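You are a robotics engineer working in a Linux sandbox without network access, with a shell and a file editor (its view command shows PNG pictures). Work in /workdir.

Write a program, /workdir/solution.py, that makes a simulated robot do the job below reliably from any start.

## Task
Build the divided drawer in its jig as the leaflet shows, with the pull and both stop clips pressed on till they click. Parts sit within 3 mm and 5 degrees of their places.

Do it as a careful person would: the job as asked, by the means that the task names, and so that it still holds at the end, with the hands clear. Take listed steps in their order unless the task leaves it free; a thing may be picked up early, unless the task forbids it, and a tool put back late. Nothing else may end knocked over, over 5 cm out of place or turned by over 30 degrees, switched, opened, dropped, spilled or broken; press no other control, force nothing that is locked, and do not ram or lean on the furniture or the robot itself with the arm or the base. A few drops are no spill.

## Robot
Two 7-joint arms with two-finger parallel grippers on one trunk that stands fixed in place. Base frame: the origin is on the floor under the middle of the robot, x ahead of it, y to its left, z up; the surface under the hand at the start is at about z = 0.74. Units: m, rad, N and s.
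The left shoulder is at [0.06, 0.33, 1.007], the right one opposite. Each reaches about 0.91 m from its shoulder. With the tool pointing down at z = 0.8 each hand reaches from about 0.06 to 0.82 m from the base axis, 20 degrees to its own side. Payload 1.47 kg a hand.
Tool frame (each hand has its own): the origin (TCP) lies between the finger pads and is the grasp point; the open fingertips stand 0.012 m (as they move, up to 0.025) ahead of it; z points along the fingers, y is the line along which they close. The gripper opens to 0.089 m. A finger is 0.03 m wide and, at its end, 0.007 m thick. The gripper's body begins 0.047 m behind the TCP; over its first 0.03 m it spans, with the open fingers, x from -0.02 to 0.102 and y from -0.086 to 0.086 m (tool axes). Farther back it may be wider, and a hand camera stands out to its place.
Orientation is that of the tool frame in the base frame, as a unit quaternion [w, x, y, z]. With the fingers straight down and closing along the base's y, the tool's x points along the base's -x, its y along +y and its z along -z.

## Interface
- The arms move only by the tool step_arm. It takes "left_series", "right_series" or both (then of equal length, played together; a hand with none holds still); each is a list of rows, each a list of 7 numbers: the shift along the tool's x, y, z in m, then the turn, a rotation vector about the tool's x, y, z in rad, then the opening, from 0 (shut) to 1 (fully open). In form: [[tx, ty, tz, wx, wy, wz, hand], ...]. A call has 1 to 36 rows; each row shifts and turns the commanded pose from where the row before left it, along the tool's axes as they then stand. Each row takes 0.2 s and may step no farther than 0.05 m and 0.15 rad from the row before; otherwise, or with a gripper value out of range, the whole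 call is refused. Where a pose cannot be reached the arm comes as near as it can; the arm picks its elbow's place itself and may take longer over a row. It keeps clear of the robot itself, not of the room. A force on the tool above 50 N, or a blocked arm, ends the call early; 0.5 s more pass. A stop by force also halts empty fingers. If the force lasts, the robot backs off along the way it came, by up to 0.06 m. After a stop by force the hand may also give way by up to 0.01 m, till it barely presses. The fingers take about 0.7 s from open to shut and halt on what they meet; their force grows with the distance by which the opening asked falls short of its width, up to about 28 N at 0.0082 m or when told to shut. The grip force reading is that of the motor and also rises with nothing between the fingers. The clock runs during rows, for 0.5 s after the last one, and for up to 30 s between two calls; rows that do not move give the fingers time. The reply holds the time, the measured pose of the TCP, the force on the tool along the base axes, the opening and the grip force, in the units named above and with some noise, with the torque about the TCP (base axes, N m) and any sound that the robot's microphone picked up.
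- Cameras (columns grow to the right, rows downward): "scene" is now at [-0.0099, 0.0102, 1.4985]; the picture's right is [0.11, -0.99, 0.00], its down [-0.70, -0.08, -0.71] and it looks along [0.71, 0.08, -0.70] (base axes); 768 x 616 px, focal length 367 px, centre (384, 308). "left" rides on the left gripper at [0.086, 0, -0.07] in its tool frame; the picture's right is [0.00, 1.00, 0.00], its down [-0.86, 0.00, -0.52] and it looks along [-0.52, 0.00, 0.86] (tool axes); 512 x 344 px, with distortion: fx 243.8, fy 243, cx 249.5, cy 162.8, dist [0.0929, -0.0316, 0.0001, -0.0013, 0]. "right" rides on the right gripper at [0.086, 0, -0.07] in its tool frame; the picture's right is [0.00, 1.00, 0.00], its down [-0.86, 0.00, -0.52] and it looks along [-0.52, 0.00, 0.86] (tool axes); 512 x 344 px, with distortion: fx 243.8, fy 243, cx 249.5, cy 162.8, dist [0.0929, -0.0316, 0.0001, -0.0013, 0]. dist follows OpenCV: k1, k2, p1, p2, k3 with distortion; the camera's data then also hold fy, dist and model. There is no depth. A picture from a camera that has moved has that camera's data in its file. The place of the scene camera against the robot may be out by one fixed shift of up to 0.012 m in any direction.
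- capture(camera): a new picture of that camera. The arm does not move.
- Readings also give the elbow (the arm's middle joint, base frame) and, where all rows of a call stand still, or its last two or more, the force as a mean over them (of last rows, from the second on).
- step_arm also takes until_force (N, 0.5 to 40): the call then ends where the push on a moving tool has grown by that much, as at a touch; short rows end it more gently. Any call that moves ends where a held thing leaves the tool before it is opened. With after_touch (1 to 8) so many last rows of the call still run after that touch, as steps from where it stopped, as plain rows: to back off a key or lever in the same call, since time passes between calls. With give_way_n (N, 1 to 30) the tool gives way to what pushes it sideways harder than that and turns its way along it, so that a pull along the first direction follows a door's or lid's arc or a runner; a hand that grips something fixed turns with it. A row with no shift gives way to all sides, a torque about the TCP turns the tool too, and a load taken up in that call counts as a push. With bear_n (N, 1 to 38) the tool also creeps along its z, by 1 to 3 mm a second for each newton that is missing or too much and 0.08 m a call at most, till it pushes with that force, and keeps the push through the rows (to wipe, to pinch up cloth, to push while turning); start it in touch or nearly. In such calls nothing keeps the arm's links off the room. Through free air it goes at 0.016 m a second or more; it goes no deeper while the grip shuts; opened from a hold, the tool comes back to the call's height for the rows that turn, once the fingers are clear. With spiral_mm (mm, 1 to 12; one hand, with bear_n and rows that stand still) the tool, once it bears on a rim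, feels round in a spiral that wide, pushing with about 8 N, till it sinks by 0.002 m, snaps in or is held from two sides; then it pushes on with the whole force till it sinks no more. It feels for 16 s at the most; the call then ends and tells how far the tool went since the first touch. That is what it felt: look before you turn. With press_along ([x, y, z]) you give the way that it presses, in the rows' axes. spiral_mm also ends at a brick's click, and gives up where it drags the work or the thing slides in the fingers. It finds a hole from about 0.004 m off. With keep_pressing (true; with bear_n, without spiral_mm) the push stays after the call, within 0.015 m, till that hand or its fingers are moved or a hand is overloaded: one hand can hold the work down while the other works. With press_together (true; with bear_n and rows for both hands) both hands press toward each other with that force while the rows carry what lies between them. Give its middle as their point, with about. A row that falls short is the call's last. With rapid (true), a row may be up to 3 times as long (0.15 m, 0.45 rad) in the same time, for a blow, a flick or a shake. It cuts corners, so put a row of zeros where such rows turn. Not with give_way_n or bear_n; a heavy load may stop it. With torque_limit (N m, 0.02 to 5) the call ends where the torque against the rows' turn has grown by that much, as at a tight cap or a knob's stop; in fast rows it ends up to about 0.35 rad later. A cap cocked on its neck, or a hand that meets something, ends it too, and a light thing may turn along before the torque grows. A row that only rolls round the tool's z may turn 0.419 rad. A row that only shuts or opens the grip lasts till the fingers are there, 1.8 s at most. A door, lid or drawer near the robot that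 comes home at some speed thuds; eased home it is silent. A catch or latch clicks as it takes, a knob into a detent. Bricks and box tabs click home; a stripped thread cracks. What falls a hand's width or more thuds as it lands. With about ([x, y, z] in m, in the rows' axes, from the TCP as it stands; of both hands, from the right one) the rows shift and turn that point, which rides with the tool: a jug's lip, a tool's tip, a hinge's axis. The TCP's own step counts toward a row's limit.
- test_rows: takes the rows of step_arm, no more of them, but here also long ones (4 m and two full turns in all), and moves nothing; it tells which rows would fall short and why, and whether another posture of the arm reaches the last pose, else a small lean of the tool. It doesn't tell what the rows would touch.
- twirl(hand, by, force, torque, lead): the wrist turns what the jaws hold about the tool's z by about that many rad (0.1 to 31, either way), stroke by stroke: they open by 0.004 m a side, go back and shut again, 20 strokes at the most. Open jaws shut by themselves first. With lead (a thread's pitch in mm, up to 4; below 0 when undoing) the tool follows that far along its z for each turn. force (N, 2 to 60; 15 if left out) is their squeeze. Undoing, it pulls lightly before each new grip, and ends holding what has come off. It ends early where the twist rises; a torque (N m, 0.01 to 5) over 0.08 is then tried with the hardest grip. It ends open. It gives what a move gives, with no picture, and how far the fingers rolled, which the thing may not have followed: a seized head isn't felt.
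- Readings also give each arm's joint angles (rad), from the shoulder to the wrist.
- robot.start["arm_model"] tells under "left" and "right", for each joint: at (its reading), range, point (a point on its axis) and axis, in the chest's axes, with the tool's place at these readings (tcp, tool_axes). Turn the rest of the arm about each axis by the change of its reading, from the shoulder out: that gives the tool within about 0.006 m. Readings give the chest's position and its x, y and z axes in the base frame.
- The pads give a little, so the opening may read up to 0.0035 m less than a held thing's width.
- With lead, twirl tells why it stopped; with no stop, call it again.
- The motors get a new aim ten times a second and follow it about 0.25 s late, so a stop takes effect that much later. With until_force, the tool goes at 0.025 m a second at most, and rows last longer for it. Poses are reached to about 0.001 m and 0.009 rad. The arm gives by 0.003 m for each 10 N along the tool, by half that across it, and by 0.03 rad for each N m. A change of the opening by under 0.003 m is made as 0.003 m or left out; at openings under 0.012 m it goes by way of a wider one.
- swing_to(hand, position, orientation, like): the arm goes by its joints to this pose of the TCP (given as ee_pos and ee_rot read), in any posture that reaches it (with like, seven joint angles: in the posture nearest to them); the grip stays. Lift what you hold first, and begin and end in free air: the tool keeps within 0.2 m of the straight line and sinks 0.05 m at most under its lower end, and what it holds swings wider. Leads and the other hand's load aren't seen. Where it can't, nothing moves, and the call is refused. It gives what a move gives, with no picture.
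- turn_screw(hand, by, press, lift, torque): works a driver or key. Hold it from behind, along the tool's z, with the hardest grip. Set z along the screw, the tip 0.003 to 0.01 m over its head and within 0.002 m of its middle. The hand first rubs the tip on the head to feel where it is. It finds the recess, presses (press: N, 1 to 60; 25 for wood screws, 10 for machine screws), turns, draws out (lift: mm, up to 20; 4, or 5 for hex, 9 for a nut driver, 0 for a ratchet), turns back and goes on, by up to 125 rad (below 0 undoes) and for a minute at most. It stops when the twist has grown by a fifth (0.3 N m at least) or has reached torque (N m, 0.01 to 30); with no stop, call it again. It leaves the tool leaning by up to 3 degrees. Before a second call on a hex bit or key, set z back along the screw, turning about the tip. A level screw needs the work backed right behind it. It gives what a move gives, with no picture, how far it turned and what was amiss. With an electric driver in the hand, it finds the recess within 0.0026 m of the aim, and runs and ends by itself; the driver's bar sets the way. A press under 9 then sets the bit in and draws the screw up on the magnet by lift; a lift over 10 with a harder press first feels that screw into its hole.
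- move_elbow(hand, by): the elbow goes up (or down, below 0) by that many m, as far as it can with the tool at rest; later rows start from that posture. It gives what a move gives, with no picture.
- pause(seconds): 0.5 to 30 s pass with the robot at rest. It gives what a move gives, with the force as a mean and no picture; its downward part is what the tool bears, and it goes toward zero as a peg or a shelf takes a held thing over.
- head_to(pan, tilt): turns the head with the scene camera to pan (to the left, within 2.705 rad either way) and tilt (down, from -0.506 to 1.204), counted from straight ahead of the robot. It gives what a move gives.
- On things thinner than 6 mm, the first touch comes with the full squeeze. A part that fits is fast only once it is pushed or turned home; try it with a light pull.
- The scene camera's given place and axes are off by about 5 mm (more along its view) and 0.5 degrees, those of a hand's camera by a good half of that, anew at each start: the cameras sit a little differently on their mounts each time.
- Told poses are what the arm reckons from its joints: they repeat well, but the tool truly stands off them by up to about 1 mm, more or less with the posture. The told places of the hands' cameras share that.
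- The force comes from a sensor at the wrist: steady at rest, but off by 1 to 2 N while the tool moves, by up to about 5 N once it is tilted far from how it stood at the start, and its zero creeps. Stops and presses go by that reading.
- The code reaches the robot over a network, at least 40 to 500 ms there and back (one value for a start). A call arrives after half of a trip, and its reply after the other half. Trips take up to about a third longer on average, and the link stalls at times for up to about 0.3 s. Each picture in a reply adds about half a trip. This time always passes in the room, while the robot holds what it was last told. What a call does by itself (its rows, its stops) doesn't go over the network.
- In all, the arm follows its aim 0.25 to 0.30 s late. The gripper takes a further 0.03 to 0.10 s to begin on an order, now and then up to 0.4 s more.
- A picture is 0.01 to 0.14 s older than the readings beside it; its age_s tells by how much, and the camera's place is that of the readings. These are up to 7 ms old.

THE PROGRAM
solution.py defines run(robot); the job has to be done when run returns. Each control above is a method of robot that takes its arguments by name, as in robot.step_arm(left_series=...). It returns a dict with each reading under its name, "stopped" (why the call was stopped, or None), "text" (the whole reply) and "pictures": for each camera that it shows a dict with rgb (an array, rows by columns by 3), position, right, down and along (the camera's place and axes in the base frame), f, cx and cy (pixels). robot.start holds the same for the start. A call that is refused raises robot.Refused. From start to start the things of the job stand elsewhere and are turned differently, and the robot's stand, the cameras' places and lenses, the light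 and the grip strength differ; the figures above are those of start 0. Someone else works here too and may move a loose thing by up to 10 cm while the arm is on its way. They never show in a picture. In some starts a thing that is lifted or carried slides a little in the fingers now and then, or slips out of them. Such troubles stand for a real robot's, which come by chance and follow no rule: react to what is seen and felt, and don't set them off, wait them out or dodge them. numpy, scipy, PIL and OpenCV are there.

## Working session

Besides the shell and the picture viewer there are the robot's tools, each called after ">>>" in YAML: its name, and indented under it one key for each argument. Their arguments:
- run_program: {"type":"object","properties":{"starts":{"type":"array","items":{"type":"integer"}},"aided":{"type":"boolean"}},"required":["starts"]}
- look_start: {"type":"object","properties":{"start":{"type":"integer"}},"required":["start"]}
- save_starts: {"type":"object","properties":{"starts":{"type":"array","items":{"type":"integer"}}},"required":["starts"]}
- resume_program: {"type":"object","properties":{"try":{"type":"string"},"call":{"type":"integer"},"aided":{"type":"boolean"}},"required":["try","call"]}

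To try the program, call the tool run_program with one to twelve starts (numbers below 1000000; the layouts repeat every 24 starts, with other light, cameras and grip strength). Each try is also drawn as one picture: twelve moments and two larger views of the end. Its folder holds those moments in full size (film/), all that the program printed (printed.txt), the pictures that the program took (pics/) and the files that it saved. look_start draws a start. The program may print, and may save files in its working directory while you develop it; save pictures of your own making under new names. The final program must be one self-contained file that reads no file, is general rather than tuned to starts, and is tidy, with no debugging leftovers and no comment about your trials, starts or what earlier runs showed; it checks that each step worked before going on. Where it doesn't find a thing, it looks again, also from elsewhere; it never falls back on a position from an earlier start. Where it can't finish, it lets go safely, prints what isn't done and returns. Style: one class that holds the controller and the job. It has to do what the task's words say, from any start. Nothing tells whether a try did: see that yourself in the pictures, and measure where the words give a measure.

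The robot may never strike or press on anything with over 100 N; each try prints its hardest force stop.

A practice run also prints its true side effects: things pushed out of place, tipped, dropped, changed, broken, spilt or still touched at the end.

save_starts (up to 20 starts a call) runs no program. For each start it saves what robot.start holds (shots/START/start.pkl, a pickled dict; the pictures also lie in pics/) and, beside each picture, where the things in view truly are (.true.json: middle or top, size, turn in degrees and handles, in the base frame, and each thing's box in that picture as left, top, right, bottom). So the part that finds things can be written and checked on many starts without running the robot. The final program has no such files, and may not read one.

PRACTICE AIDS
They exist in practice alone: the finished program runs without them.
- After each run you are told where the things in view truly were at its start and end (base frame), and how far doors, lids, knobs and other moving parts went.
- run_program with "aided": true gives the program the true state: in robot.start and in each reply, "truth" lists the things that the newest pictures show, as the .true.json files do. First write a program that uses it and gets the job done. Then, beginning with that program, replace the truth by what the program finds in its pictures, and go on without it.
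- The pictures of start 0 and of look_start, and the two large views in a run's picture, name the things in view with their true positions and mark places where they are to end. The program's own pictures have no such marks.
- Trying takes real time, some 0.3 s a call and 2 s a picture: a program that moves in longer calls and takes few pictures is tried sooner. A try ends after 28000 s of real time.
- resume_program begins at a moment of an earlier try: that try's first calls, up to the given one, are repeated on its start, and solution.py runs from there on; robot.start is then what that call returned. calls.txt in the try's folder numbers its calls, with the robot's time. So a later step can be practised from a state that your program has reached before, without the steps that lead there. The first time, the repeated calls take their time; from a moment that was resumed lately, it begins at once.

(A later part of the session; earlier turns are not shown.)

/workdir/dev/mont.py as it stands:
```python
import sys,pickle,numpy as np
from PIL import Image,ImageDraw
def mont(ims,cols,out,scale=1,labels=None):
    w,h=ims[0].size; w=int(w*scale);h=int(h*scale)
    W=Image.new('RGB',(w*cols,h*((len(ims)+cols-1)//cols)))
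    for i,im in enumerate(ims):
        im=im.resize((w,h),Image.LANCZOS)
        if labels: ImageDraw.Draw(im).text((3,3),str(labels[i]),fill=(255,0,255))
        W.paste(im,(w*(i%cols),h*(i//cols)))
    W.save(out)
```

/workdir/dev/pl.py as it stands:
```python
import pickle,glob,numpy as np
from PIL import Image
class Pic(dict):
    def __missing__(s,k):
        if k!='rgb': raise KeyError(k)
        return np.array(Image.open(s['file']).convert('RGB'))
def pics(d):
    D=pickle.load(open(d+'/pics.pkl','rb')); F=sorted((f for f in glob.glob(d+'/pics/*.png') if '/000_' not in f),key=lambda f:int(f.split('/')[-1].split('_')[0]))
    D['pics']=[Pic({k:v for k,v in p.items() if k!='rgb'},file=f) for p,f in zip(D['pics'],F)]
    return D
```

```bash
cd /workdir && for s in 206 207 208 209; do echo "== $s"; python3 dev/lg.py runs/023_start$s/log.txt | cut -c1-420; done
```

```text
== 206
| ID? pull p24 s0.29 [250 -483 747] y-90 t0 err [ 23. 110. 0.] t0 
SURVEY jig [459.3 29.9 740] -0.0 t350 
#120 back L0 | HELD slide [0 -0 13] [0 -0 0] err [-0.4 -0.7 0.8] tilt 1 | HELD slide [0 -0 0] [0 5 0] err [-0.9 0.9 1.4] tilt 2 ok 
#178 front L0 | #191 stopped in row 32 (left hand): the held thing left the tool; the comma | SB front slipped out of the fingers | id p48 [382 58 792] y-87 t2 ok 
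#222 front L-1 . ok rm 
#277 left side R0 . ok rm 
#315 right side R0 . ok rm 
#351 right short divider L0 . ok rm 
#392 left short divider L0 . ok rm 
#427 far long divider L0 . ok rm 
#464 near long divider L0 | HELD slide [-0 0 2.5] [-0 -0.5 0] err [-0.8 0.5 2.5] tilt 0 ok 
#494 green bin R0 . ok 
#521 yellow bin R0 | LOOK s1.62 err [2.9 1.2 0. ] | #534 stopped in row 12 (right hand): the held thing left the tool; the comm | SB yellow bin slipped out of the fingers | id p125 [659 -229 762] y111 t0 ok ok ok ok ok ok ok ok | SEATED green bin score 2.39 mis 1.07 truth-est [-1.6 -0.5 0.3] yaw 90.0 tilt 0 t1310 
#567 yellow bin R0 | LOOK s2.10 err [3. 0.6 0. ] | LOOK s-0.21 err None | SB yellow bin is not where it was | id p135 [719 -255 762] y-70 t0 
#591 yellow bin R0 | LOOK s1.60 err [ 3.1 1.1 -0. ] | HELD slide [-0 0 4.5] [0 -0 -0] err [ 2.7 0.5 -0.2] tilt 2 ok 
#622 blue bin R0 . ok 
#656 pull L20 . ok 
#704 left clip L0>0w24@111,218 tilt119>119>119 | id p159 [570 249 750] y-150 t119 
#738 left clip L54>-40w24@110,241 tilt119>25>0 | id p165 [569 261 754] y0 t0 
#769 left clip L0 . ok 
#819 right clip R0>0w24@172,-230 tilt119>119>119 | id p177 [631 -200 750] y-91 t119 
#851 right clip R54>-40w24@180,-248 tilt119>25>0 | id p183 [634 -209 754] y-150 t0 
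#887 right clip R0 . . ok ok ok ok | SEATED right side score 0.74 mis 0.15 truth-est [0.7 0.1 -0.2] yaw -180.0 tilt 0 t2157 ok ok ok ok | SEATED green bin score 2.74 mis 1.19 truth-est [-0.6 0.5 0.3] yaw 90.0 tilt 0 t2157 | SEATED yellow bin score 2.86 mis 0.99 truth-est [1.5 1.2 0.3] yaw -90.0 tilt 0 t2157 ok ok ok ok | BUILT t2157
== 207

SURVEY jig [710.4 80.1 740] -0.0 t293 
#130 back L30s10 . ok 
#170 front L0 . ok 
#199 left side L45 . ok 
#233 right side R10 | LOOK s0.88 err [-1.2 0.3 -0.5] . ok 
#264 right short divider R20 . ok 
#293 left short divider L0 . ok 
#323 far long divider L20 | HELD slide [-1.4 -0 3.8] [-0 0 0] err [ 0.2 -0.8 4.3] tilt 0 ok 
#351 near long divider L0 . ok 
#379 green bin R0>0w50@-130,-230 
#401 green bin L10 . ok 
#432 yellow bin R20>20w50@-131,-232 
#453 yellow bin L20 . ok 
#481 blue bin R20 . ok 
#507 pull R30>30w42@-130,-225 | LOOK s-0.06 err None | SB pull is not where it was | id p112 [878 -457 747] y20 t0 
#530 pull R40>40w42@-133,-235 
#551 pull R0 . ok 
#591 left clip L54>-40w24@-148,220 tilt119>25>0 | id p127 [571 305 754] y120 t0 
#626 left clip L20 . ok 
#667 right clip L-34>65w24@-154,-230 tilt119>20>0 | id p139 [570 -148 754] y90 t0 
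#701 right clip R30 . ok ok ok ok | SEATED right side score 0.65 mis 0.14 truth-est [-0.3 -0.1 -0.2] yaw -180.0 tilt 0 t1434 ok ok ok ok ok ok ok | SEATED pull score 1.19 mis 1.14 truth-est [0.4 -0.1 0] yaw -90.0 tilt 0 t1434 ok ok | BUILT t1434
== 208

SURVEY jig [661.6 79.7 740] 0.0 t268 
#116 back L30 | HELD slide [-1.3 -0 2.2] [-0 0.5 0] err [0.5 1.6 0.1] tilt 0 . . . ok 
#216 front L0 . . . | HELD slide [-0 0 0.5] [-0 -1.5 0] err [0.3 1.4 0.5] tilt 1 ok 
#331 left side L30 | HELD slide [-5.4 0 9] [0 2 -0] err [-0.9 -0.5 -0.8] tilt 4 ok 
#359 right side R0 . ok 
#404 right short divider R0 . ok 
#432 left short divider L0 . ok 
#460 far long divider L0 | LOOK s1.60 err [-4.1 0.8 -0. ] | LOOK s1.67 err [-4. 0.9 -0. ] | HELD slide [-0 0 3] [-0 -0.5 0] err [-0.2 3.3 3.8] tilt 0 ok 
#490 near long divider L0 | LOOK s1.70 err [-4.5 0.3 -0. ] | LOOK s1.74 err [-4.3 0.2 -0. ] | #503 stopped in row 7 (left hand): the held thing left the tool; the comman | SB near long divider slipped out of the fingers | id p86 [629 325 764] y-11 t91 ok ok ok ok ok ok ok 
#532 near long divider PASS left lean0 w42 off30>-42 
#574 near long divider R0 . ok 
#601 green bin R40 . ok 
#631 yellow bin R20 . ok 
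#659 blue bin R20 . ok 
#688 pull R0 | HELD slide [-0 0 3.5] [0 0.5 -0] err [-0.7 0.2 0.3] tilt 0 ok 
#728 left clip L0>0w24@-119,218 tilt119>119>119 | id p131 [542 300 750] y31 t119 
#760 left clip L-39>55w24@-144,220 tilt119>25>0 | id p137 [530 299 754] y-90 t0 
#796 left clip L10 . | SB left clip does not sit right | id p145 [759 169 815] y90 t0 
#852 left clip L10 . ok 
#895 right clip R-34>65w24@-144,-220 tilt119>20>0 | #908 stopped in row 6 (right hand): the held thing left the tool; the comma | SB right clip slipped out of the fingers | ID? right clip p157 s1.35 [579 -498 751] y-80 t179 err [-0. 1. 4.] t180 ok ok ok | SEATED right side score 0.63 mis 0.30 truth-est [-1.7 0.3 -0.2] yaw 180.0 tilt 0 t1777 ok ok | SEATED far long divider score 1.64 mis 0.42 truth-est [-2.1 0.3 0.3] 
#940 right clip R0>0w24@-120,-220 tilt179>179>119 | LOOK s2.43 err [-1.8 0.3 3.9] | LOOK s2.32 err [-2. 0.2 3.9] | ID? right clip p167 s1.46 [544 -142 750] y60 t179 err [-0. 0. 4.] t180 
#974 right clip L1>1w24@-120,-220 tilt179>179>119 | LOOK s2.34 err [-2. -0. 3.9] | LOOK s2.15 err [-2.1 0.1 3.9] | ID? right clip p173 s1.46 [540 -140 750] y-120 t179 err None tNone 
#1006 right clip L1>1w24@-120,-220 tilt179>179>119 | LOOK s2.07 err None | LOOK s2.21 err None | ID? right clip p179 s1.47 [543 -141 751] y-180 t179 err [-1. 0. 3.] t180 
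#1041 right clip L0>0w24@-120,-220 tilt179>179>119 | LOOK s2.43 err [-1. -0.5 3.5] | LOOK s2.43 err [-1. -0.7 3.5] | ID? right clip p185 s1.47 [543 -141 750] y60 t179 err [-1. -0. 4.] t180 
#1072 right clip L1>1w24@-120,-220 tilt179>179>119 | LOOK s2.01 err [-0.6 -0.5 4.2] | LOOK s2.28 err [-0.5 -0.4 4.2] | ID? right clip p191 s1.51 [543 -141 750] y-90 t179 err [-1. -0. 4.] t180 
#1106 right clip R1>1w24@-120,-220 tilt179>179>119 | LOOK s1.61 err [1. 0. 4.] | LOOK s1.97 err [1.2 0.2 4. ] | ID? right clip p197 s1.53 [543 -141 750] y1 t179 err None tNone 
#1134 right clip R0>0w24@-120,-220 tilt179>179>119 | LOOK s2.27 err None | LOOK s2.27 err None | ID? right clip p203 s1.44 [544 -140 750] y-90 t179 err [-1. -0. 4.] t180 
#1163 right clip L10>10w24@-118,-218 tilt179>179>119 | LOOK s1.71 err [-1.1 0.2 4.3] | LOOK s2.07 err [-1.1 0.1 4.3] | ID? right clip p209 s1.48 [544 -140 750] y-30 t179 err [-1. 0. 4.] t180 
#1196 right clip R1>1w24@-120,-220 tilt179>179>119 | LOOK s1.34 err [0.1 1.8 4.3] | LOOK s1.49 err [0.2 2. 4.3] | ID? right clip p215 s1.52 [541 -140 751] y-90 t179 err [-1. -0. 3.] t180 
#1224 right clip R1>1w24@-120,-220 tilt179>179>119 | LOOK s2.36 err [-2.1 -0.2 3.7] | LOOK s2.25 err [-2.4 -0.2 3.7] | ID? right clip p221 s1.50 [544 -138 750] y151 t178 err [-1. -0. 4.] t180 
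#1252 right clip L1>1w24@-120,-220 tilt178>178>119 | LOOK s2.51 err [-1.1 -0.9 4.3] | LOOK s2.40 err [-1.1 -1. 4.3] | ID? right clip p227 s1.54 [544 -141 751] y-60 t179 err [-0. 1. 4.] t180 
#1286 right clip L0>0w24@-120,-220 tilt179>179>119 | LOOK s1.49 err [-0.5 0.8 3.8] | LOOK s1.77 err [-0.3 0.9 3.8] | ID? right clip p233 s1.49 [543 -141 750] y-60 t179 err [-1. 0. 4.] t180 
#1320 right clip L0>0w24@-120,-220 tilt179>179>119 | LOOK s1.48 err [-0.6 0.9 4.8] | LOOK s1.67 err [-0.5 1.1 4.8] | ID? right clip p239 s1.47 [542 -142 750] y-91 t179 err None tNone 
#1355 right clip R10>10w24@-121,-218 tilt179>179>119 | LOOK s1.50 err None | LOOK s1.65 err None | ID? right clip p245 s1.60 [542 -140 751] y30 t179 err [-1. 0. 3.] t180 
#1383 right clip R1>1w24@-120,-220 tilt179>179>119 | LOOK s2.33 err [-0.4 -0.8 3.5] | LOOK s2.23 err [-0.3 -0.8 3.5] | ID? right clip p251 s1.55 [544 -138 750] y120 t179 err None tNone 
#1414 right clip L0>0w24@-120,-220 tilt179>179>119 | LOOK s2.52 err None | LOOK s2.42 err None | ID? right clip p257 s1.46 [544 -140 750] y150 t179 err [-2. 0. 4.] t180 
#1446 right clip L1>1w24@-120,-220 tilt179>179>119 | LOOK s2.42 err [-1.8 -0.6 4.2] | LOOK s2.31 err [-1.8 -0.8 4.2] R | ID? right clip p263 s1.51 [543 -141 750] y-180 t180 err None tNone 
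#1481 right clip L0>0w24@-120,-220 tilt180>180>119 | LOOK s1.63 err None | LOOK s1.51 err None | ID? right clip p269 s1.50 [543 -142 751] y30 t179 err None tNone 
#1516 right clip L1>1w24@-119,-220 tilt179>179>119 | LOOK s2.33 err None | LOOK s2.28 err None | ID? right clip p275 s1.50 [542 -141 750] y30 t179 err [-1. 0. 4.] t180 
#1550 right clip R20>20w24@-126,-221 tilt179>179>119 | LOOK s2.19 err [-0.7 -0.3 3.7] | LOOK s2.16 err [-0.6 -0.2 3.7] | ID? right clip p281 s1.51 [543 -140 750] y90 t179 err [-1. 0. 4.] t180 
#1581 right clip R20>20w24@-119,-215 tilt179>179>119 | LOOK s1.73 err [-0.1 0.6 3.8] | LOOK s1.90 err [0.1 0.6 3.8] | ID? right clip p287 s1.54 [543 -140 750] y1 t180 err [-1. 0. 4.] t180 
#1609 right clip L20>20w24@-125,-220 tilt180>180>119 | LOOK s2.24 err [-0.9 0.7 3.7] | LOOK s2.18 err [-0.8 0.4 3.7] | ID? right clip p293 s1.49 [542 -141 750] y90 t178 err None tNone 
#1642 right clip R20>20w24@-117,-216 tilt178>178>119 | LOOK s1.75 err None | LOOK s1.88 err None | #1654 stopped in row 10 (right hand): the held thing left the tool; the comm | SB right clip slipped out of the fingers | id p299 [469 -91 750] y-97 t119 ok ok ok | SEATED right side score 0.65 mis 0.24 truth-est [-1.7 0.3 -0.2] yaw 180.0 tilt 0 t3501 ok ok | SEATED far long divider score 1.65 mis 0.21 truth-est [-2.1 0
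#1686 right clip L-34>65w24@-144,-220 tilt119>20>0 | id p309 [532 -141 754] y90 t0 
#1722 right clip R20 . ok ok ok | SEATED left side score 0.93 mis 1.02 truth-est [-1.5 0.3 -0.2] yaw 0.0 tilt 0 t3696 | SEATED right side score 0.64 mis 0.20 truth-est [-1.7 0.3 -0.2] yaw -180.0 tilt 0 t3696 ok ok | SEATED far long divider score 1.60 mis 0.76 truth-est [-2.1 0.3 0.3] yaw -90.0 tilt 0 t3696 ok ok ok ok ok ok ok | BUILT t3696
== 209

SURVEY jig [661.3 -118.3 740] 0.1 t311 
#110 back L45o32s8 | LOOK s1.10 err [-0.8 -2.7 -0. ] . . ok 
#176 front L0 . | HELD slide [0 -0 1.5] [0 2.5 0] err [0.1 2.5 2.1] tilt 1 . . | HELD slide [0 0 -0] [-0 1 -0] err [-0.4 2.8 1.9] tilt 2 | HELD slide [-0 0 0] [0 -1 0] err [-0.9 3. 2.3] tilt 3 . | SB front did not go in F:put_aside | id p52 [491 -70 774] y90 t0 ok 
#375 front L0 . ok rm 
#422 left side R0 . ok | REMEASURE right side score 0.84 moved [-0.8 -0.6 0] truth-est [0.1 -0.7 -0.5] yaw 0.0 tilt 0 
#460 right side R0 | LOOK s0.86 err [ 0.4 -0.2 -0.5] | LOOK s0.88 err [ 1.4 -0.2 -0.5] . ok rm 
#497 right short divider R0 . ok rm 
#535 left short divider L10 . ok rm 
#570 far long divider L30 . ok rm 
#608 near long divider L10 | HELD slide [-0.8 0 4.4] [-0 -0 0] err [-1.3 1.1 5.1] tilt 0 ok 
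#637 green bin R20 . ok 
#667 yellow bin R0 . ok 
#697 blue bin R40>40w50@-121,-238 
#720 blue bin R0 | LOOK s-0.53 err None | SB blue bin is not where it was | id p137 [499 -412 762] y-63 t0 
#738 blue bin R0 . ok 
#765 pull R0 . ok 
#807 left clip R0>0w32@-120,218 tilt119>119>119 | LOOK s0.38 err None | SB left clip is not where it was | id p155 [518 -255 750] y-171 t119 
#825 left clip R20>20w32@-128,218 tilt119>119>119 | id p161 [543 102 750] y179 t119 
#857 left clip L-34>65w24@-141,232 tilt119>20>0 | id p167 [533 107 754] y-120 t0 
#894 left clip R20 . ok 
#943 right clip R-39>55w24@-144,-220 tilt119>25>0 | id p179 [531 -338 754] y-90 t0 
#974 right clip R10 . . . . | SEATED right clip score 1.60 mis 0.42 truth-est [-1.4 -2.8 -0] yaw 90.0 tilt 0 t2474 ok ok ok | SEATED right side score 0.72 mis 0.20 truth-est [-1.4 -1.7 -0.2] yaw 180.0 tilt 0 t2518 ok ok ok ok ok ok ok ok ok | SEATED right clip score 1.51 mis 0.65 truth-est [-1.4 -2.8 -0] yaw 90.0 tilt 0 t2518 | BUILT t2518
```

```bash
cd /workdir && awk '/MOVE left clip/{f=1} f' runs/023_start201/log.txt | head -40 | cut -c1-230; echo ======; awk '/MOVE right clip/{f=1} f' runs/023_start204/log.txt | head -34 | cut -c1-260; echo =====;  awk '/MOVE right clip/{f=1} f' runs/023_start208/log.txt | head -24 | cut -c1-260; cat dev/m.py
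```

```text
MOVE left clip R10>10w14@-123,219 tilt119>119>119
536 swing r 0 t1042 [ 373.5 -563.1 1056.5] F [ 1.  -0.7  1.1] w59.9 
537 swing r 0 t1044 [ 566.5 -462.9  995.5] F [ 1.4 -0.6  0.7] w59.9 
538 swing r 0 t1046 [ 681.4 -248.2  872.5] F [ 0.6 -0.8  0.7] w59.9 
539 step_ r 2 t1047 [ 681.3 -248.6  872.4] F [ 0.9 -0.4  0.8] w88.8 
540 pic 113 right approach:left clip < make_move:left clip < advance:left clip rss483 17:28:58
LOOK left clip 1 score 2.23 moved [ 0.6  0.1 -0.6] at [ 683. -252.  750.] yaw 78.4 tilt 119.3 | truth-est [-0.  -1.   0.4] yaw 79.0 tilt 119
541 step_ r 1 t1049 [ 681.3 -248.6  872.4] F [ 0.9 -0.4  0.8] w21.8 
542 step_ r 5 t1052 [ 683.2 -248.1  816.6] F [ 0.8 -0.4  1.1] w21.8 
543 pic 114 right approach:left clip < make_move:left clip < advance:left clip rss483 17:29:01
LOOK left clip 2 score 2.18 moved [-0.1  0.2 -0. ] at [ 683. -252.  750.] yaw 78.2 tilt 119.3 | truth-est [ 0.  -1.2  0.4] yaw 79.0 tilt 119
544 step_ r 3 t1053 [ 683.1 -248.2  816.4] F [ 0.9 -0.5  0.9] w21.8 
545 step_ r 9 t1056 [ 682.5 -247.7  781.8] F [ 0.8 -0.5  1.2] w21.8 {'until_force': 6} T [13. 10.  0.]
546 step_ r 2 t1057 [ 682.5 -247.7  782. ] F [ 1.  -0.4  1.1] w21.8 
547 step_ r 3 t1058 [ 682.5 -247.7  782. ] F [ 1.  -0.5  1.2] w13.3 
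548 step_ r 5 t1060 [ 683.1 -247.4  816.5] F [ 0.9 -0.4  0.9] w13.3 {'until_force': 15} T [10. 12. -2.]
549 step_ r 36 t1068 [586.3 105.4 879.6] F [ 1.  -0.7  1.2] w3.3 
SETBACK the left clip slipped out of the fingers
550 step_ r 4 t1070 [585.9 105.3 935.4] F [ 1.7 -0.5  0.7] w3.3 
551 swing r 0 t1072 [ 614.5 -253.3 1037. ] F [ 1.1 -0.3  0.8] w3.3 
552 swing r 0 t1074 [ 426.9 -506.9 1079.1] F [ 1.1 -0.7  1. ] w3.3 
553 swing r 0 t1077 [ 200.3 -550.1 1052. ] F [ 1.3 -0.7  1.1] w3.3 
554 pic 115 scene glance < review < advance:right clip rss483 17:29:22
555 swing l 0 t1079 [ 439.9  521.5 1067.2] F [-0.4 -0.1  0.3] w59.9 
556 swing l 0 t1081 [ 655.8  363.7 1004.2] F [-0.1  0.   0.1] w59.9 
557 swing l 0 t1082 [744.6 105.6 869.9] F [-0.7 -0.4  0.8] w59.9 
558 step_ l 3 t1084 [743.4 106.8 843.5] F [-0.9  0.2  0.8] w88.8 
559 pic 116 left inspect < examine:left clip < find:left clip rss483 17:29:29
560 step_ l 2 t1086 [743.2 106.4 865.3] F [-1.  -0.2  0.7] w88.8 
561 swing l 0 t1087 [706.  107.1 884.3] F [-1.1 -0.8  0.5] w88.8 
562 swing l 0 t1089 [705.5  62.7 863.9] F [-0.4 -0.6  0.8] w88.8 
563 step_ l 2 t1090 [705.4  62.6 858.5] F [-0.4 -0.3  0.5] w88.8 
564 pic 117 left inspect < examine:left clip < find:left clip rss483 17:29:34
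565 step_ l 1 t1091 [705.4  62.5 864. ] F [-0.5 -0.5  0.5] w88.8 
566 swing l 0 t1093 [727.2  50.3 866.8] F [-0.4 -0.7  0.4] w88.8 
567 step_ l 2 t1094 [727.   49.9 866.8] F [-0.5 -0.5  0.3] w88.8 
568 pic 118 left inspect < examine:left clip < find:left clip rss483 17:29:37
IDENT left clip from [743.  40. 765.] pics [116, 117, 118] score 0.22 at [809.  22. 815.] yaw 89.3 tilt 0.0 | truth-est [  35.5 -593.7  -65. ] yaw -106.0 tilt 119 cpu 7
569 swing l 0 t1105 [583.2 101.6 863.3] F [-0.4  0.   0.3] w88.8 
570 step_ l 2 t1106 [583.3 101.6 863.5] F [-0.4 -0.1  0.2] w88.8 
======
MOVE right clip R59>-40w24@-132,-239 tilt119>20>0
1030 swing r 0 t1930 [ 453.9 -304.5  870.6] F [0.  0.2 0.1] w38.2 
1031 step_ r 2 t1931 [ 453.9 -304.5  870.7] F [0.1 0.1 0.1] w88.9 
1032 pic 172 right approach:right clip < make_move:right clip < advance:right clip rss490 17:43:19
LOOK right clip 1 score 1.91 moved [ 1.1 -0.9 -0.2] at [ 456. -288.  750.] yaw -0.5 tilt 118.9 | truth-est [-0.5  1.  -0. ] yaw 0.0 tilt 119
1033 step_ r 1 t1933 [ 453.9 -304.5  870.7] F [0.  0.1 0.1] w37.8 
1034 step_ r 6 t1935 [ 455.1 -304.5  806.1] F [0.  0.1 0.2] w37.8 
1035 pic 173 right approach:right clip < make_move:right clip < advance:right clip rss490 17:43:22
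LOOK right clip 2 score 1.82 moved [ 0.1  0.  -0. ] at [ 456. -288.  750.] yaw -0.4 tilt 118.9 | truth-est [-0.6  1.  -0. ] yaw 0.0 tilt 119
1036 step_ r 3 t1936 [ 455.  -304.6  806.2] F [-0.1  0.1  0.2] w37.8 
1037 step_ r 3 t1938 [ 455.  -304.6  805. ] F [-0.  -0.1  0.1] w37.8 
1038 step_ r 9 t1940 [ 454.9 -304.8  770.1] F [0.1 0.1 0.2] w37.8 {'until_force': 6} T [ 5. -3. -7.]
1039 step_ r 2 t1941 [ 454.8 -304.9  770.2] F [0.1 0.1 0.2] w37.8 
1040 step_ r 3 t1942 [ 454.8 -304.9  770.2] F [0.1 0.  0.3] w24.2 
1041 step_ r 5 t1944 [ 455.  -304.8  804.7] F [0.1 0.  0. ] w24.2 {'until_force': 15} T [ 7. -3. -8.]
1042 step_ r 5 t1947 [ 454.6 -305.   876.1] F [-0.2  0.  -0.1] w24.2 
1043 step_ r 7 t1950 [ 446.7 -406.3  822.8] F [-0.6  0.1  0.3] w24.2 
1044 step_ r 7 t1952 [ 497.1 -497.8  837.1] F [-0.8 -0.1  0.4] w24.2 
1045 step_ r 7 t1954 [ 578.4 -520.1  896.8] F [-1.  -0.2  0.2] w24.2 
1046 step_ r 21 t1956 [ 659.4 -436.3  927.3] F [-0.6  0.2  0. ] w0.0  heard: thud stopped in row 8 (right hand): the held thing left the tool; the commanded pose is now the measured one
SETBACK the right clip slipped out of the fingers
1047 swing r 0 t1958 [ 520.5 -639.6 1016.1] F [-0.7 -0.5  0.9] w0.0  heard: thud, thud, thud
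1048 swing r 0 t1959 [ 320.1 -665.1 1047. ] F [-0.9  0.   0.2] w0.0 
1049 swing r 0 t1961 [ 199.3 -550.  1051.9] F [-1.2 -0.3  0.4] w0.0 
1050 pic 174 scene glance < review < advance:right clip rss490 17:43:51
1051 swing r 0 t1964 [ 683.2 -431.5  870.5] F [-0.6 -0.1  0.2] w0.0 
1052 step_ r 2 t1965 [ 683.5 -431.3  863.3] F [-1.   0.1  0.2] w88.9 
1053 pic 175 right inspect < examine:right clip < find:right clip rss490 17:43:56
1054 swing r 0 t1968 [ 690.7 -440.1  863.5] F [-0.9  0.   0.2] w88.9 
1055 step_ r 2 t1969 [ 690.7 -440.4  863.5] F [-0.9 -0.1  0.2] w88.9 
1056 pic 176 right inspect < examine:right clip < find:right clip rss490 17:44:00
1057 swing r 0 t1974 [ 674.8 -438.7  863.6] F [-1.  -0.2  0.2] w88.9 
1058 step_ r 2 t1975 [ 674.8 -438.7  863.3] F [-0.9 -0.2  0.3] w88.9 
1059 pic 177 right inspect < examine:right clip < find:right clip rss490 17:44:04
=====
MOVE right clip R-34>65w24@-144,-220 tilt119>20>0
896 swing r 0 t1696 [ 556.7 -413.1  874.3] F [ 0.4  0.7 -0.7] w59.9 
897 step_ r 2 t1698 [ 556.8 -412.1  873.5] F [ 0.3  0.7 -0.6] w88.7 
898 pic 154 right approach:right clip < make_move:right clip < advance:right clip rss483 17:39:40
LOOK right clip 1 score 1.94 moved [-0.5 -0.1 -0.6] at [ 544. -420.  750.] yaw 122.2 tilt 119.2 | truth-est [0.  0.6 0.3] yaw 121.0 tilt 119
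899 step_ r 1 t1700 [ 556.9 -412.1  873.6] F [ 0.4  0.7 -0.5] w38.3 
900 step_ r 6 t1702 [ 556.  -410.7  806.4] F [ 0.4  0.5 -0.8] w38.3 
901 pic 155 right approach:right clip < make_move:right clip < advance:right clip rss483 17:39:43
LOOK right clip 2 score 1.14 moved [-0.2 -0.2 -0. ] at [ 544. -420.  750.] yaw 122.2 tilt 119.2 | truth-est [0.2 0.7 0.3] yaw 121.0 tilt 119
902 step_ r 3 t1704 [ 555.8 -412.   806.7] F [ 0.4  0.4 -0.6] w38.3 
903 step_ r 9 t1706 [ 556.1 -411.6  771.3] F [ 0.2  0.4 -0.5] w38.3 {'until_force': 6} T [-8.  4.  3.]
904 step_ r 2 t1707 [ 556.3 -411.5  771.5] F [ 0.2  0.5 -0.5] w38.3 
905 step_ r 3 t1709 [ 556.3 -411.5  771.5] F [ 0.2  0.5 -0.5] w23.9 
906 step_ r 5 t1711 [ 556.1 -411.8  806.9] F [ 0.2  0.5 -0.6] w23.9 {'until_force': 15} T [-11.   7.   3.]
907 step_ r 5 t1714 [ 556.3 -411.8  876.8] F [ 0.   0.6 -0.6] w23.9 
908 step_ r 14 t1716 [ 587.6 -292.5  862.5] F [ 0.2  0.3 -0.1] w0.0  stopped in row 6 (right hand): the held thing left the tool; the commanded pose is now the measured one
SETBACK the right clip slipped out of the fingers
909 step_ r 1 t1717 [ 587.4 -292.9  872.5] F [ 0.4  0.2 -0.3] w0.0 
910 swing r 0 t1720 [ 199.  -549.9 1051.8] F [-0.2 -0.3  0.4] w0.0 
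911 pic 156 scene glance < review < advance:right clip rss483 17:39:58
912 swing r 0 t1724 [ 587.  -490.7  870.3] F [-0.4  0.6 -0.4] w0.0 
913 step_ r 2 t1725 [ 586.5 -490.3  857.1] F [0.1 0.3 0. ] w88.7 
914 pic 157 right inspect < examine:right clip < find:right clip rss483 17:40:02
915 swing r 0 t1728 [ 593.2 -504.9  858.8] F [ 0.2 -0.2  0.2] w88.7 
import sys,glob; sys.path.insert(0,'/workdir/dev')
from mont import *
r=sys.argv[1].split(':')
d=sorted(glob.glob('/workdir/runs/%03d_%s'%(int(r[0]),'start'+r[1] if len(r)>1 else '*')))[0]
import pl; p=pl.pics(d)
if isinstance(p,dict): p=p['pics']
def parse(s):
    o=[]
    for a in s.split(','):
        if '-' in a[1:]: x,y=a.split('-'); o+=range(int(x),min(int(y)+1,len(p)))
        else: o.append(int(a))
    return o
idx=parse(sys.argv[2]) if len(sys.argv)>2 and sys.argv[2]!='all' else range(len(p))
cols=int(sys.argv[3]) if len(sys.argv)>3 else 3
sc=float(sys.argv[4]) if len(sys.argv)>4 else 1
mont([Image.fromarray(p[i]['rgb']).resize((512,344)) if p[i]['cam']=='scene' else Image.fromarray(p[i]['rgb']) for i in idx],cols,'/workdir/dev/a.png',sc,[f'{i} '+p[i]['tag'] for i in idx])
print(len(p))
```

```bash
cd /workdir && grep -A22 "^1642 " runs/023_start208/log.txt | cut -c1-200 | tail -14; grep -B3 -A1 "slipped" runs/023_start206/log.txt runs/023_start208/log.txt | cut -c1-210 | head -24; python3 dev/m.py 23:208 157-160,167-168 3 1; cat dev/fall.py
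```

```text
1648 pic 297 right approach:right clip < make_move:right clip < advance:right clip rss483 18:05:16
LOOK right clip 2 score 1.88 moved [-0.2  0.1 -0. ] at [ 541. -141.  750.] yaw 89.7 tilt 178.7 (no truth)
1649 step_ r 3 t3426 [ 535.7 -140.8  809.1] F [ 0.8 -0.6  0.1] w36.0 
1650 step_ r 9 t3428 [ 535.3 -141.2  773.6] F [ 0.8 -0.7  0.2] w36.0 {'until_force': 6} T [9. 8. 5.]
1651 step_ r 2 t3429 [ 535.3 -141.3  773.7] F [ 0.7 -0.6  0.1] w36.0 
1652 step_ r 3 t3431 [ 535.3 -141.3  773.7] F [ 0.7 -0.6  0.2] w23.9 
1653 step_ r 5 t3433 [ 534.8 -141.3  808.5] F [ 0.7 -0.6 -0.1] w23.9 {'until_force': 15} T [9. 5. 4.]
1654 step_ r 30 t3436 [ 538.8 -139.2  809.3] F [ 0.9 -0.5  0.3] w0.0  stopped in row 10 (right hand): the held thing left the tool; the commanded pose is now the measured one
SETBACK the right clip slipped out of the fingers
1655 step_ r 5 t3438 [ 538.6 -139.3  872.6] F [ 0.7 -0.5 -0.1] w0.0 
1656 swing r 0 t3441 [ 199.8 -550.1 1051.7] F [ 0.9 -0.1 -0.5] w0.0 
1657 pic 298 scene glance < review < advance:right clip rss483 18:05:30
1658 swing r 0 t3446 [450.  -87.9 870.4] F [ 0.5  0.1 -0.6] w0.0 
1659 step_ r 2 t3447 [449.7 -88.5 867.8] F [ 0.7  0.  -0.7] w88.4 
runs/023_start206/log.txt-189 pic 46 left note_held:front < take:front < make_move:front rss492 17:20:12
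runs/023_start206/log.txt-190 step_ l 5 t501 [449.  445.9 841.6] F [ 0.6  0.4 -1.5] w15.8 {'until_force': 15} T [-8.  8.  0.]
runs/023_start206/log.txt-191 step_ l 33 t508 [365.2  44.  855.9] F [0.7 0.4 0.1] w0.0  stopped in row 32 (left hand): the held thing left the tool; the commanded pose is now the measured one
runs/023_start206/log.txt:SETBACK the front slipped out of the fingers
runs/023_start206/log.txt-192 step_ l 1 t509 [364.9  44.  869.8] F [0.5 0.5 0.7] w0.0 
--
runs/023_start206/log.txt-532 pic 123 right note_held:yellow bin < take:yellow bin < make_move:yellow bin rss492 17:30:21
runs/023_start206/log.txt-533 step_ r 5 t1228 [ 665.6 -324.5  817.6] F [-0.8 -0.1 -1.3] w4.0 {'until_force': 15} T [  1. -11.  -2.]
runs/023_start206/log.txt-534 step_ r 36 t1231 [ 652.1 -217.   883.2] F [-0.5 -0.1 -0.9] w0.0  stopped in row 12 (right hand): the held thing left the tool; the commanded pose is now the measured one
runs/023_start206/log.txt:SETBACK the yellow bin slipped out of the fingers
runs/023_start206/log.txt-535 swing r 0 t1234 [ 199.3 -550.6 1052.1] F [-0.6 -0.3 -0.6] w0.0 
--
runs/023_start208/log.txt-501 pic 84 left note_held:near long divider < take:near long divider < make_move:near long divider rss483 17:27:03
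runs/023_start208/log.txt-502 step_ l 5 t930 [647.1 394.3 814.8] F [ 1.2  0.1 -1.3] w7.9 {'until_force': 15} T [-3. 18. -1.]
runs/023_start208/log.txt-503 step_ l 26 t932 [643.3 325.6 861.7] F [ 1.4  0.4 -1.1] w0.0  stopped in row 7 (left hand): the held thing left the tool; the commanded pose is now the measured one
runs/023_start208/log.txt:SETBACK the near long divider slipped out of the fingers
runs/023_start208/log.txt-504 step_ l 1 t933 [643.  325.6 869.6] F [ 1.1  0.1 -0.6] w0.0 
--
runs/023_start208/log.txt-906 step_ r 5 t1711 [ 556.1 -411.8  806.9] F [ 0.2  0.5 -0.6] w23.9 {'until_force': 15} T [-11.   7.   3.]
runs/023_start208/log.txt-907 step_ r 5 t1714 [ 556.3 -411.8  876.8] F [ 0.   0.6 -0.6] w23.9 
runs/023_start208/log.txt-908 step_ r 14 t1716 [ 587.6 -292.5  862.5] F [ 0.2  0.3 -0.1] w0.0  stopped in row 6 (right hand): the held thing left the tool; the commanded pose is now the measured one
runs/023_start208/log.txt:SETBACK the right clip slipped out of the fingers
runs/023_start208/log.txt-909 step_ r 1 t1717 [ 587.4 -292.9  872.5] F [ 0.4  0.2 -0.3] w0.0 
--
321
"""dev only: my own box models in a physics library; drops parts on their planned way and lets the planner go on with true poses"""
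import os; os.environ['OMP_NUM_THREADS']=os.environ['OPENBLAS_NUM_THREADS']='1'
import sys,copy,time; sys.path.insert(0,'/workdir/dev')
from plan_test import *
import mujoco
np.set_printoptions(precision=0,suppress=True,linewidth=200)
def pq(T):
    x,y,z,w=Rotation.from_matrix(T[:3,:3]).as_quat(); return 'pos="%f %f %f" quat="%f %f %f %f"'%(*T[:3,3],w,x,y,z)
def geoms(cells,dens=600): return ''.join('<geom type="box" pos="%f %f %f" size="%f %f %f" density="%d"/>'%(*((c[0::2]+c[1::2])/2),*((c[1::2]-c[0::2])/2),dens) for c in cells)
def physics(b,part,pose,vel,spin,T=1.6):
    x='<mujoco><option timestep="0.001" cone="elliptic"/><default><geom friction="0.6" solref="0.006 0.7"/></default><worldbody><geom type="plane" size="3 3 1"/>'
    J=b.jig.pose[:3,3]; x+='<geom type="box" pos="%f %f .72" size=".355 .745 .02"/>'%(J[0]+.125,J[1])
    for f in b.fixtures:
        if f.kind in('jig','bottom','sheet','leaflet'): x+='<body %s>%s</body>'%(pq(f.pose),geoms(b.shapes[f.kind].cells))
        if f.kind=='rack':
            h=f.slot; x+='<body %s>%s</body>'%(pq(f.pose),geoms(np.array([(-65,65,-24,24,-4,0)]+[(a,a+20,c,d,0,18.5) for a in(-65,45) for c,d in((h,24),(-24,-h))])*MM))
    free=[]
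    for p in b.parts:
        P=pose if p is part else p.pose
        if p is part or not p.done and norm((b.middle(p)-b.middle(part,pose))[:2])<.3: free.append(p); x+='<body %s><freejoint/>%s</body>'%(pq(P),geoms(b.shapes[p.kind].cells))
        elif p.done: x+='<body %s>%s</body>'%(pq(P),geoms(b.shapes[p.kind].cells))
    m=mujoco.MjModel.from_xml_string(x+'</worldbody></mujoco>'); d=mujoco.MjData(m); k=[p is part for p in free].index(True)
    d.qvel[6*k:6*k+3]=vel; d.qvel[6*k+3:6*k+6]=pose[:3,:3].T@spin
    mujoco.mj_step(m,d,int(T*1000)); out={}
    for k,p in enumerate(free):
        q=d.qpos[7*k:7*k+7]; P=shift(*q[:3]); P[:3,:3]=Rotation.from_quat([*q[4:],q[3]]).as_matrix()
        if p is part or np.abs(P-p.pose)[:3].dot([1,1,1,30]).max()>.2: out[p.name]=P
    return out
class Done(Exception): pass
import signal
def bell(*a): raise Done
signal.signal(signal.SIGALRM,bell)
class Fake:
    """takes rows and swings, and records where the tool goes"""
    class Refused(Exception): pass
    def __init__(s,start): s.start=start
def make(st):
    b=DrawerBuilder(Fake(pickle.load(open(f'/workdir/shots/{st}/start.pkl','rb')))); setup(b,layout(st)); b.now=dict(b.now)
    racks=[f for f in b.fixtures if f.kind=='rack']
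    for f,p in zip(racks,[p for p in b.parts if p.kind in PANELS]): f.slot=b.shapes[p.kind].size[1]/2/MM+.7
    J=b.jig.pose[:3,3]; g=np.array([(x,y) for x in np.arange(-.22,.465,.01) for y in np.arange(-.73,.735,.01)])
    b.bare=np.c_[g+J[:2],np.minimum(np.minimum(g[:,0]+.225,.465-g[:,0]),.74-abs(g[:,1]))]
    b.bare_tree=cKDTree(b.bare[:,:2]); return b
def put(b,hand,T,w,q=None):
    q=b.solve(hand,T,q) if q is not None else b.solve(hand,T); x,y,z,k=Rotation.from_matrix(T[:3,:3]).as_quat()
    b.now.update({hand+'_ee_pos':T[:3,3],hand+'_ee_rot':[k,x,y,z],hand+'_grip_width':w}); b.aim[hand]=T
    if q is not None: b.now[hand+'_joint angles']=q
def way(b,p,m):
    """the part's poses on its way: (pose, velocity, phase)"""
    h=m.hand; o=other_hand(h); side=1 if o=='left' else -1
    put(b,o,shift(*b.arms[o].shoulder+[0.14,0.22*side,0.045])@turn('z',20*side)@turn('x',180),.088)
    old=p.pose; T=p.pose@m.grasp.pose; p.hand,p.grasp,p.grip=h,m.grasp,inv(m.grasp.pose); out=[]
    put(b,h,T,m.grasp.width,b.access(h,m.grasp,m.start))
    def follow(hand,poses,pace,rest=0,**k):
        for A,B in zip([b.aim[hand]]+poses,poses):
            d=(B-A)[:3,3]; r=rotation_vector(inv(A)@B); n=max(1,int(np.ceil(max(norm(d)/pace,norm(r)/.1)-1e-6)))
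            out.extend((shift(*d*(i+1)/n)@A@twist(r*(i+1)/n)@p.grip,d/n/.2) for i in range(n)); put(b,hand,B,m.grasp.width,b.joints(hand))
        out.extend([(out[-1][0],np.zeros(3))]*4)
    def leg(hand,joints,pose): put(b,hand,pose,m.grasp.width,joints)
    b.follow=follow; b.swing_leg=leg; b.park=lambda h:None; b.robot.move_elbow=lambda **k:b.now
    try:
        b.lift(h,m.start.rise,pace=.005)
        if m.act==b.pass_over: b.rise(h); b.swing(h,m.meeting@inv(p.grip))
        else: b.bring(p,m.goal)
    finally: del b.follow,b.swing_leg,b.park; p.hand=None; p.pose=old
    return out
def apply(b,p,m):
    p.pose=m.goal.pose if m.goal.rest is None else m.goal.rest; p.done=m.act==b.seat
def choose(b):
    if hasattr(b,'choose'): return b.choose()
    p=next(p for p in b.parts if not p.done)
    return p.kind in PANELS and b.move_ahead() or (p,b.next_move(p,b.things()))
def state(b): return [(p.pose,p.done,p.planned is p.pose) for p in b.parts]
def restore(b,S):
    for p,(T,d,k) in zip(b.parts,S): p.pose,p.done,p.tried=T,d,[]; p.planned=T if k else None
def nominal(st):
    b=make(st); out=[]
    while not all(p.done for p in b.parts):
        p,m=choose(b)
        if not m: print(st,'NONE',p.name); p.done=True; p.pose=b.jig.pose@p.place; continue
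        try: w=way(b,p,m) if m.act else []
        except Setback as e: print(st,'WAY',p.name,e); w=[]
        out.append(dict(name=p.name,state=state(b),way=w,text=describe(b,p,m))); apply(b,p,m)
    return out
def tell(b,p):
    return '%s@%s r%.0f p%.0f y%.0f'%(p.name,(b.middle(p)-b.jig.pose[:3,3])*1e3,*attitude(p.pose),heading(p.pose))
def recover(b,names):
    """plans on until the touched parts are done"""
    log=[]; touched=[p.pose for p in b.parts if p.name==names[0]]+[p.pose for p in b.parts if p.name in names and p.kind in PANELS]
    for p in b.parts:
        if p.name in names and b.middle(p)[2]<.7: return 'FLOOR',log
    kinds={(p.kind,p.colour) for p in b.parts if p.name in names}
    for k in range(30):
        if not any(not p.done and any(p.pose is T for T in touched) for p in b.parts): return 'ok',log
        p=next(p for p in b.parts if not p.done)
        if b.misplacement(p,p.pose)<1 and p.kind not in PRESS_POINTS: p.done=True; continue
        if (p.kind,p.colour) not in kinds and all(b.clearance(p.kind,T,[q for q in b.parts if any(q.pose is U for U in touched)])>.03 for T in(p.pose,b.jig.pose@p.place)):
            p.pose=b.jig.pose@p.place; p.done=True; continue
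        p,m=choose(b)
        if not m: return 'NONE '+tell(b,p),log
        log.append(p.name+' '+describe(b,p,m)); was=any(p.pose is T for T in touched); apply(b,p,m)
        if was: touched.append(p.pose)
        if len(log)>12: break
    return 'LOOP',log
def sample(b,N,rng,kinds=None):
    while 1:
        mv=N[rng.integers(len(N))]; p=next(p for p in b.parts if p.name==mv['name'])
        k=int(rng.uniform(4,42))
        if k<len(mv['way']) and (not kinds or p.kind in kinds): break
    restore(b,mv['state']); T,v=mv['way'][k]
    out=physics(b,p,T,v,rng.normal(size=3)*1.5)
    for q in b.parts:
        if q.name in out: q.pose=b.laid(q,out[q.name])
    return p,mv,k,out
if sys.argv[0].endswith('fall.py'):
    if sys.argv[1]=='plan':
        for st in map(int,sys.argv[2:]):
            t=time.time(); N=nominal(st); pickle.dump(N,open(f'/tmp/nom{st}.pkl','wb')); print(st,len(N),'%.0fs'%(time.time()-t),'; '.join(m['name'][:12]+' '+m['text'] for m in N if '>' in m['text'] or 'SH' in m['text']),flush=True)
    else:
        kinds=sys.argv[3].split(',') if len(sys.argv)>3 else None
        for seed in range(int(sys.argv[1]),int(sys.argv[2])):
            st=seed%24; b=make(st); N=pickle.load(open(f'/tmp/nom{st}.pkl','rb')); p,mv,k,out=sample(b,N,np.random.default_rng(seed),kinds)
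            S=state(b); head='; '.join(tell(b,q) for q in b.parts if q.name in out); t=time.time(); signal.alarm(int(os.environ.get('LIMIT',40)))
            try: r,log=recover(b,[p.name]+list(out))
            except Done: r,log='SLOW',[]
            signal.alarm(0)
            os.makedirs('/tmp/falls',exist_ok=True); pickle.dump((st,S,[p.name]+list(out)),open(f'/tmp/falls/{seed}.pkl','wb'))
            print(seed,'J%.2f'%b.jig.pose[0,3],r,'|',head,'|',len(log),'%.0fs'%(time.time()-t),'; '.join(log),flush=True)
```

View /workdir/dev/a.png

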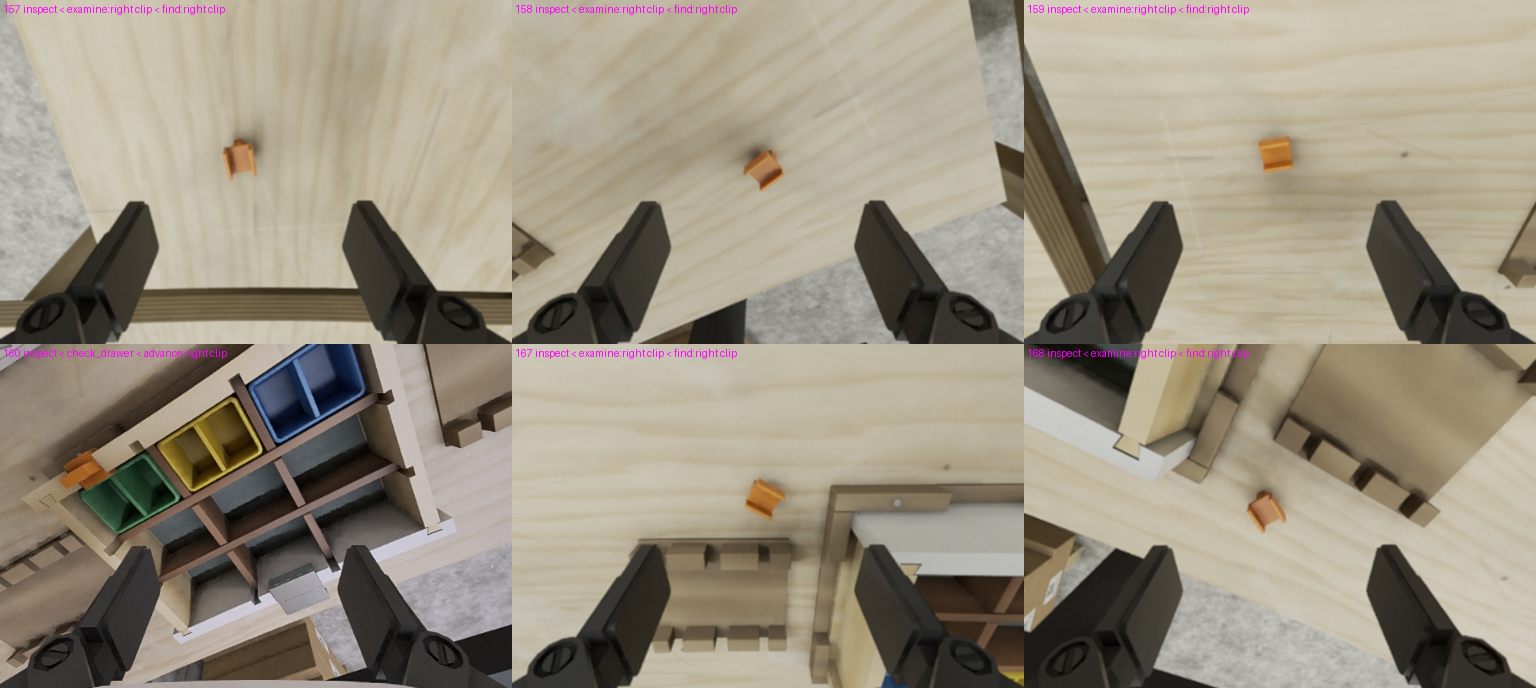

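```bash
cd /workdir && cat > dev/slips.py <<'E'
import re,glob,numpy as np
def nums(s): return np.array([float(x) for x in re.findall(r'-?\d+\.?\d*(?:e[-+]?\d+)?',s)])
tot=0
for f in sorted(glob.glob('runs/0*/log.txt')):
    L=open(f).read().split('\n')
    if any('NOTE dropped' in l for l in L): continue
    for i,l in enumerate(L):
        if l.startswith('SETBACK') and 'slipped' in l:
            name=l[12:l.index(' slipped')]; mv=next(x for x in L[i::-1] if x.startswith('MOVE'))
            pos=nums(re.search(r'\[(.*?)\]',L[i-1]).group(1)); st='stop' if 'left the tool' in L[i-1] else 'late'
            end=None
            for x in L[i:]:
                if x.startswith('MOVE'): break
                if x.startswith('IDENT '+name):
                    m=re.search(r'score (\S+) at (\[.*?\]) yaw (\S+) tilt (\S+)',x)
                    if float(m.group(1))>.8: end=nums(m.group(2)); tl=m.group(4)
            print(f[5:-8],name,'|',mv[5+len(name):][:36],'|',st,pos.round(),'->',None if end is None else ((end-pos).round(),'t',tl))
E
python3 dev/slips.py
```

```text
016_start11 t the front |  | stop [700. 345. 842.] -> None
016_start13  long divider the near long divider |  | stop [700. 345. 881.] -> None
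016_start19 long divider the far long divider |  | stop [694. 249. 876.] -> None
016_start2 ow bin the yellow bin |  | stop [ 663. -286.  902.] -> None
016_start2  bin the blue bin |  | stop [ 828. -246.  907.] -> None
016_start4 t short divider the right short divider |  | stop [ 605. -192.  881.] -> None
016_start4  long divider the near long divider |  | stop [600. 345. 815.] -> None
016_start8  the back | 10 | stop [696. 445. 849.] -> None
018_start13 right short divider |  R10 | stop [ 715. -113.  887.] -> (array([  -5.,  -36., -134.]), 't', '51.8')
020_start38 green bin |  R0 | stop [ 624. -181.  888.] -> (array([  -0.,   12., -126.]), 't', '0.0')
020_start38 yellow bin |  R0 | stop [ 668. -323.  888.] -> (array([  -1.,    1., -126.]), 't', '0.0')
020_start38 yellow bin |  R0 | stop [ 600. -153.  908.] -> (array([  15.,  -14., -146.]), 't', '0.0')
020_start39 right side |  R10 | stop [ 701. -214.  908.] -> (array([  26.,   19., -143.]), 't', '89.3')
020_start41 front |  L0 | stop [ 565. -119.  907.] -> (array([   5.,   10., -114.]), 't', '1.5')
020_start41 blue bin |  R0 | stop [500. 122. 817.] -> (array([  3.,   2., -55.]), 't', '0.0')
020_start46 far long divider |  L0 | stop [453. 294. 815.] -> (array([ -2.,   2., -50.]), 't', '0.0')
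020_start46 green bin |  R0 | stop [ 644. -299.  818.] -> (array([  1.,  -2., -56.]), 't', '0.0')
020_start46 green bin |  R0 | stop [ 645. -301.  886.] -> (array([  -8.,    3., -124.]), 't', '0.0')
020_start46 yellow bin |  R0 | stop [ 662. -272.  888.] -> (array([  -7.,  -82., -126.]), 't', '0.0')
020_start46 left clip |  R0 | stop [ 650. -101.  887.] -> (array([   7.,  -37., -133.]), 't', '0.0')
023_start201 left clip |  R10>10w14@-123,219 tilt119>119>119 | late [586. 105. 880.] -> (array([  72., -149., -114.]), 't', '179.4')
023_start204 right clip |  R59>-40w24@-132,-239 tilt119>20>0 | stop [ 659. -436.  927.] -> None
023_start206 front |  L0 | stop [365.  44. 856.] -> (array([ 17.,  14., -64.]), 't', '1.5')
023_start206 yellow bin |  R0 | stop [ 652. -217.  883.] -> (array([   7.,  -12., -121.]), 't', '0.0')
023_start208 near long divider |  L0 | stop [643. 326. 862.] -> (array([-14.,  -1., -98.]), 't', '90.9')
023_start208 right clip |  R-34>65w24@-144,-220 tilt119>20>0 | stop [ 588. -292.  862.] -> (array([  -9., -206., -112.]), 't', '179.4')
023_start208 right clip |  R20>20w24@-117,-216 tilt178>178>119 | stop [ 539. -139.  809.] -> (array([-70.,  48., -59.]), 't', '119.0')
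```

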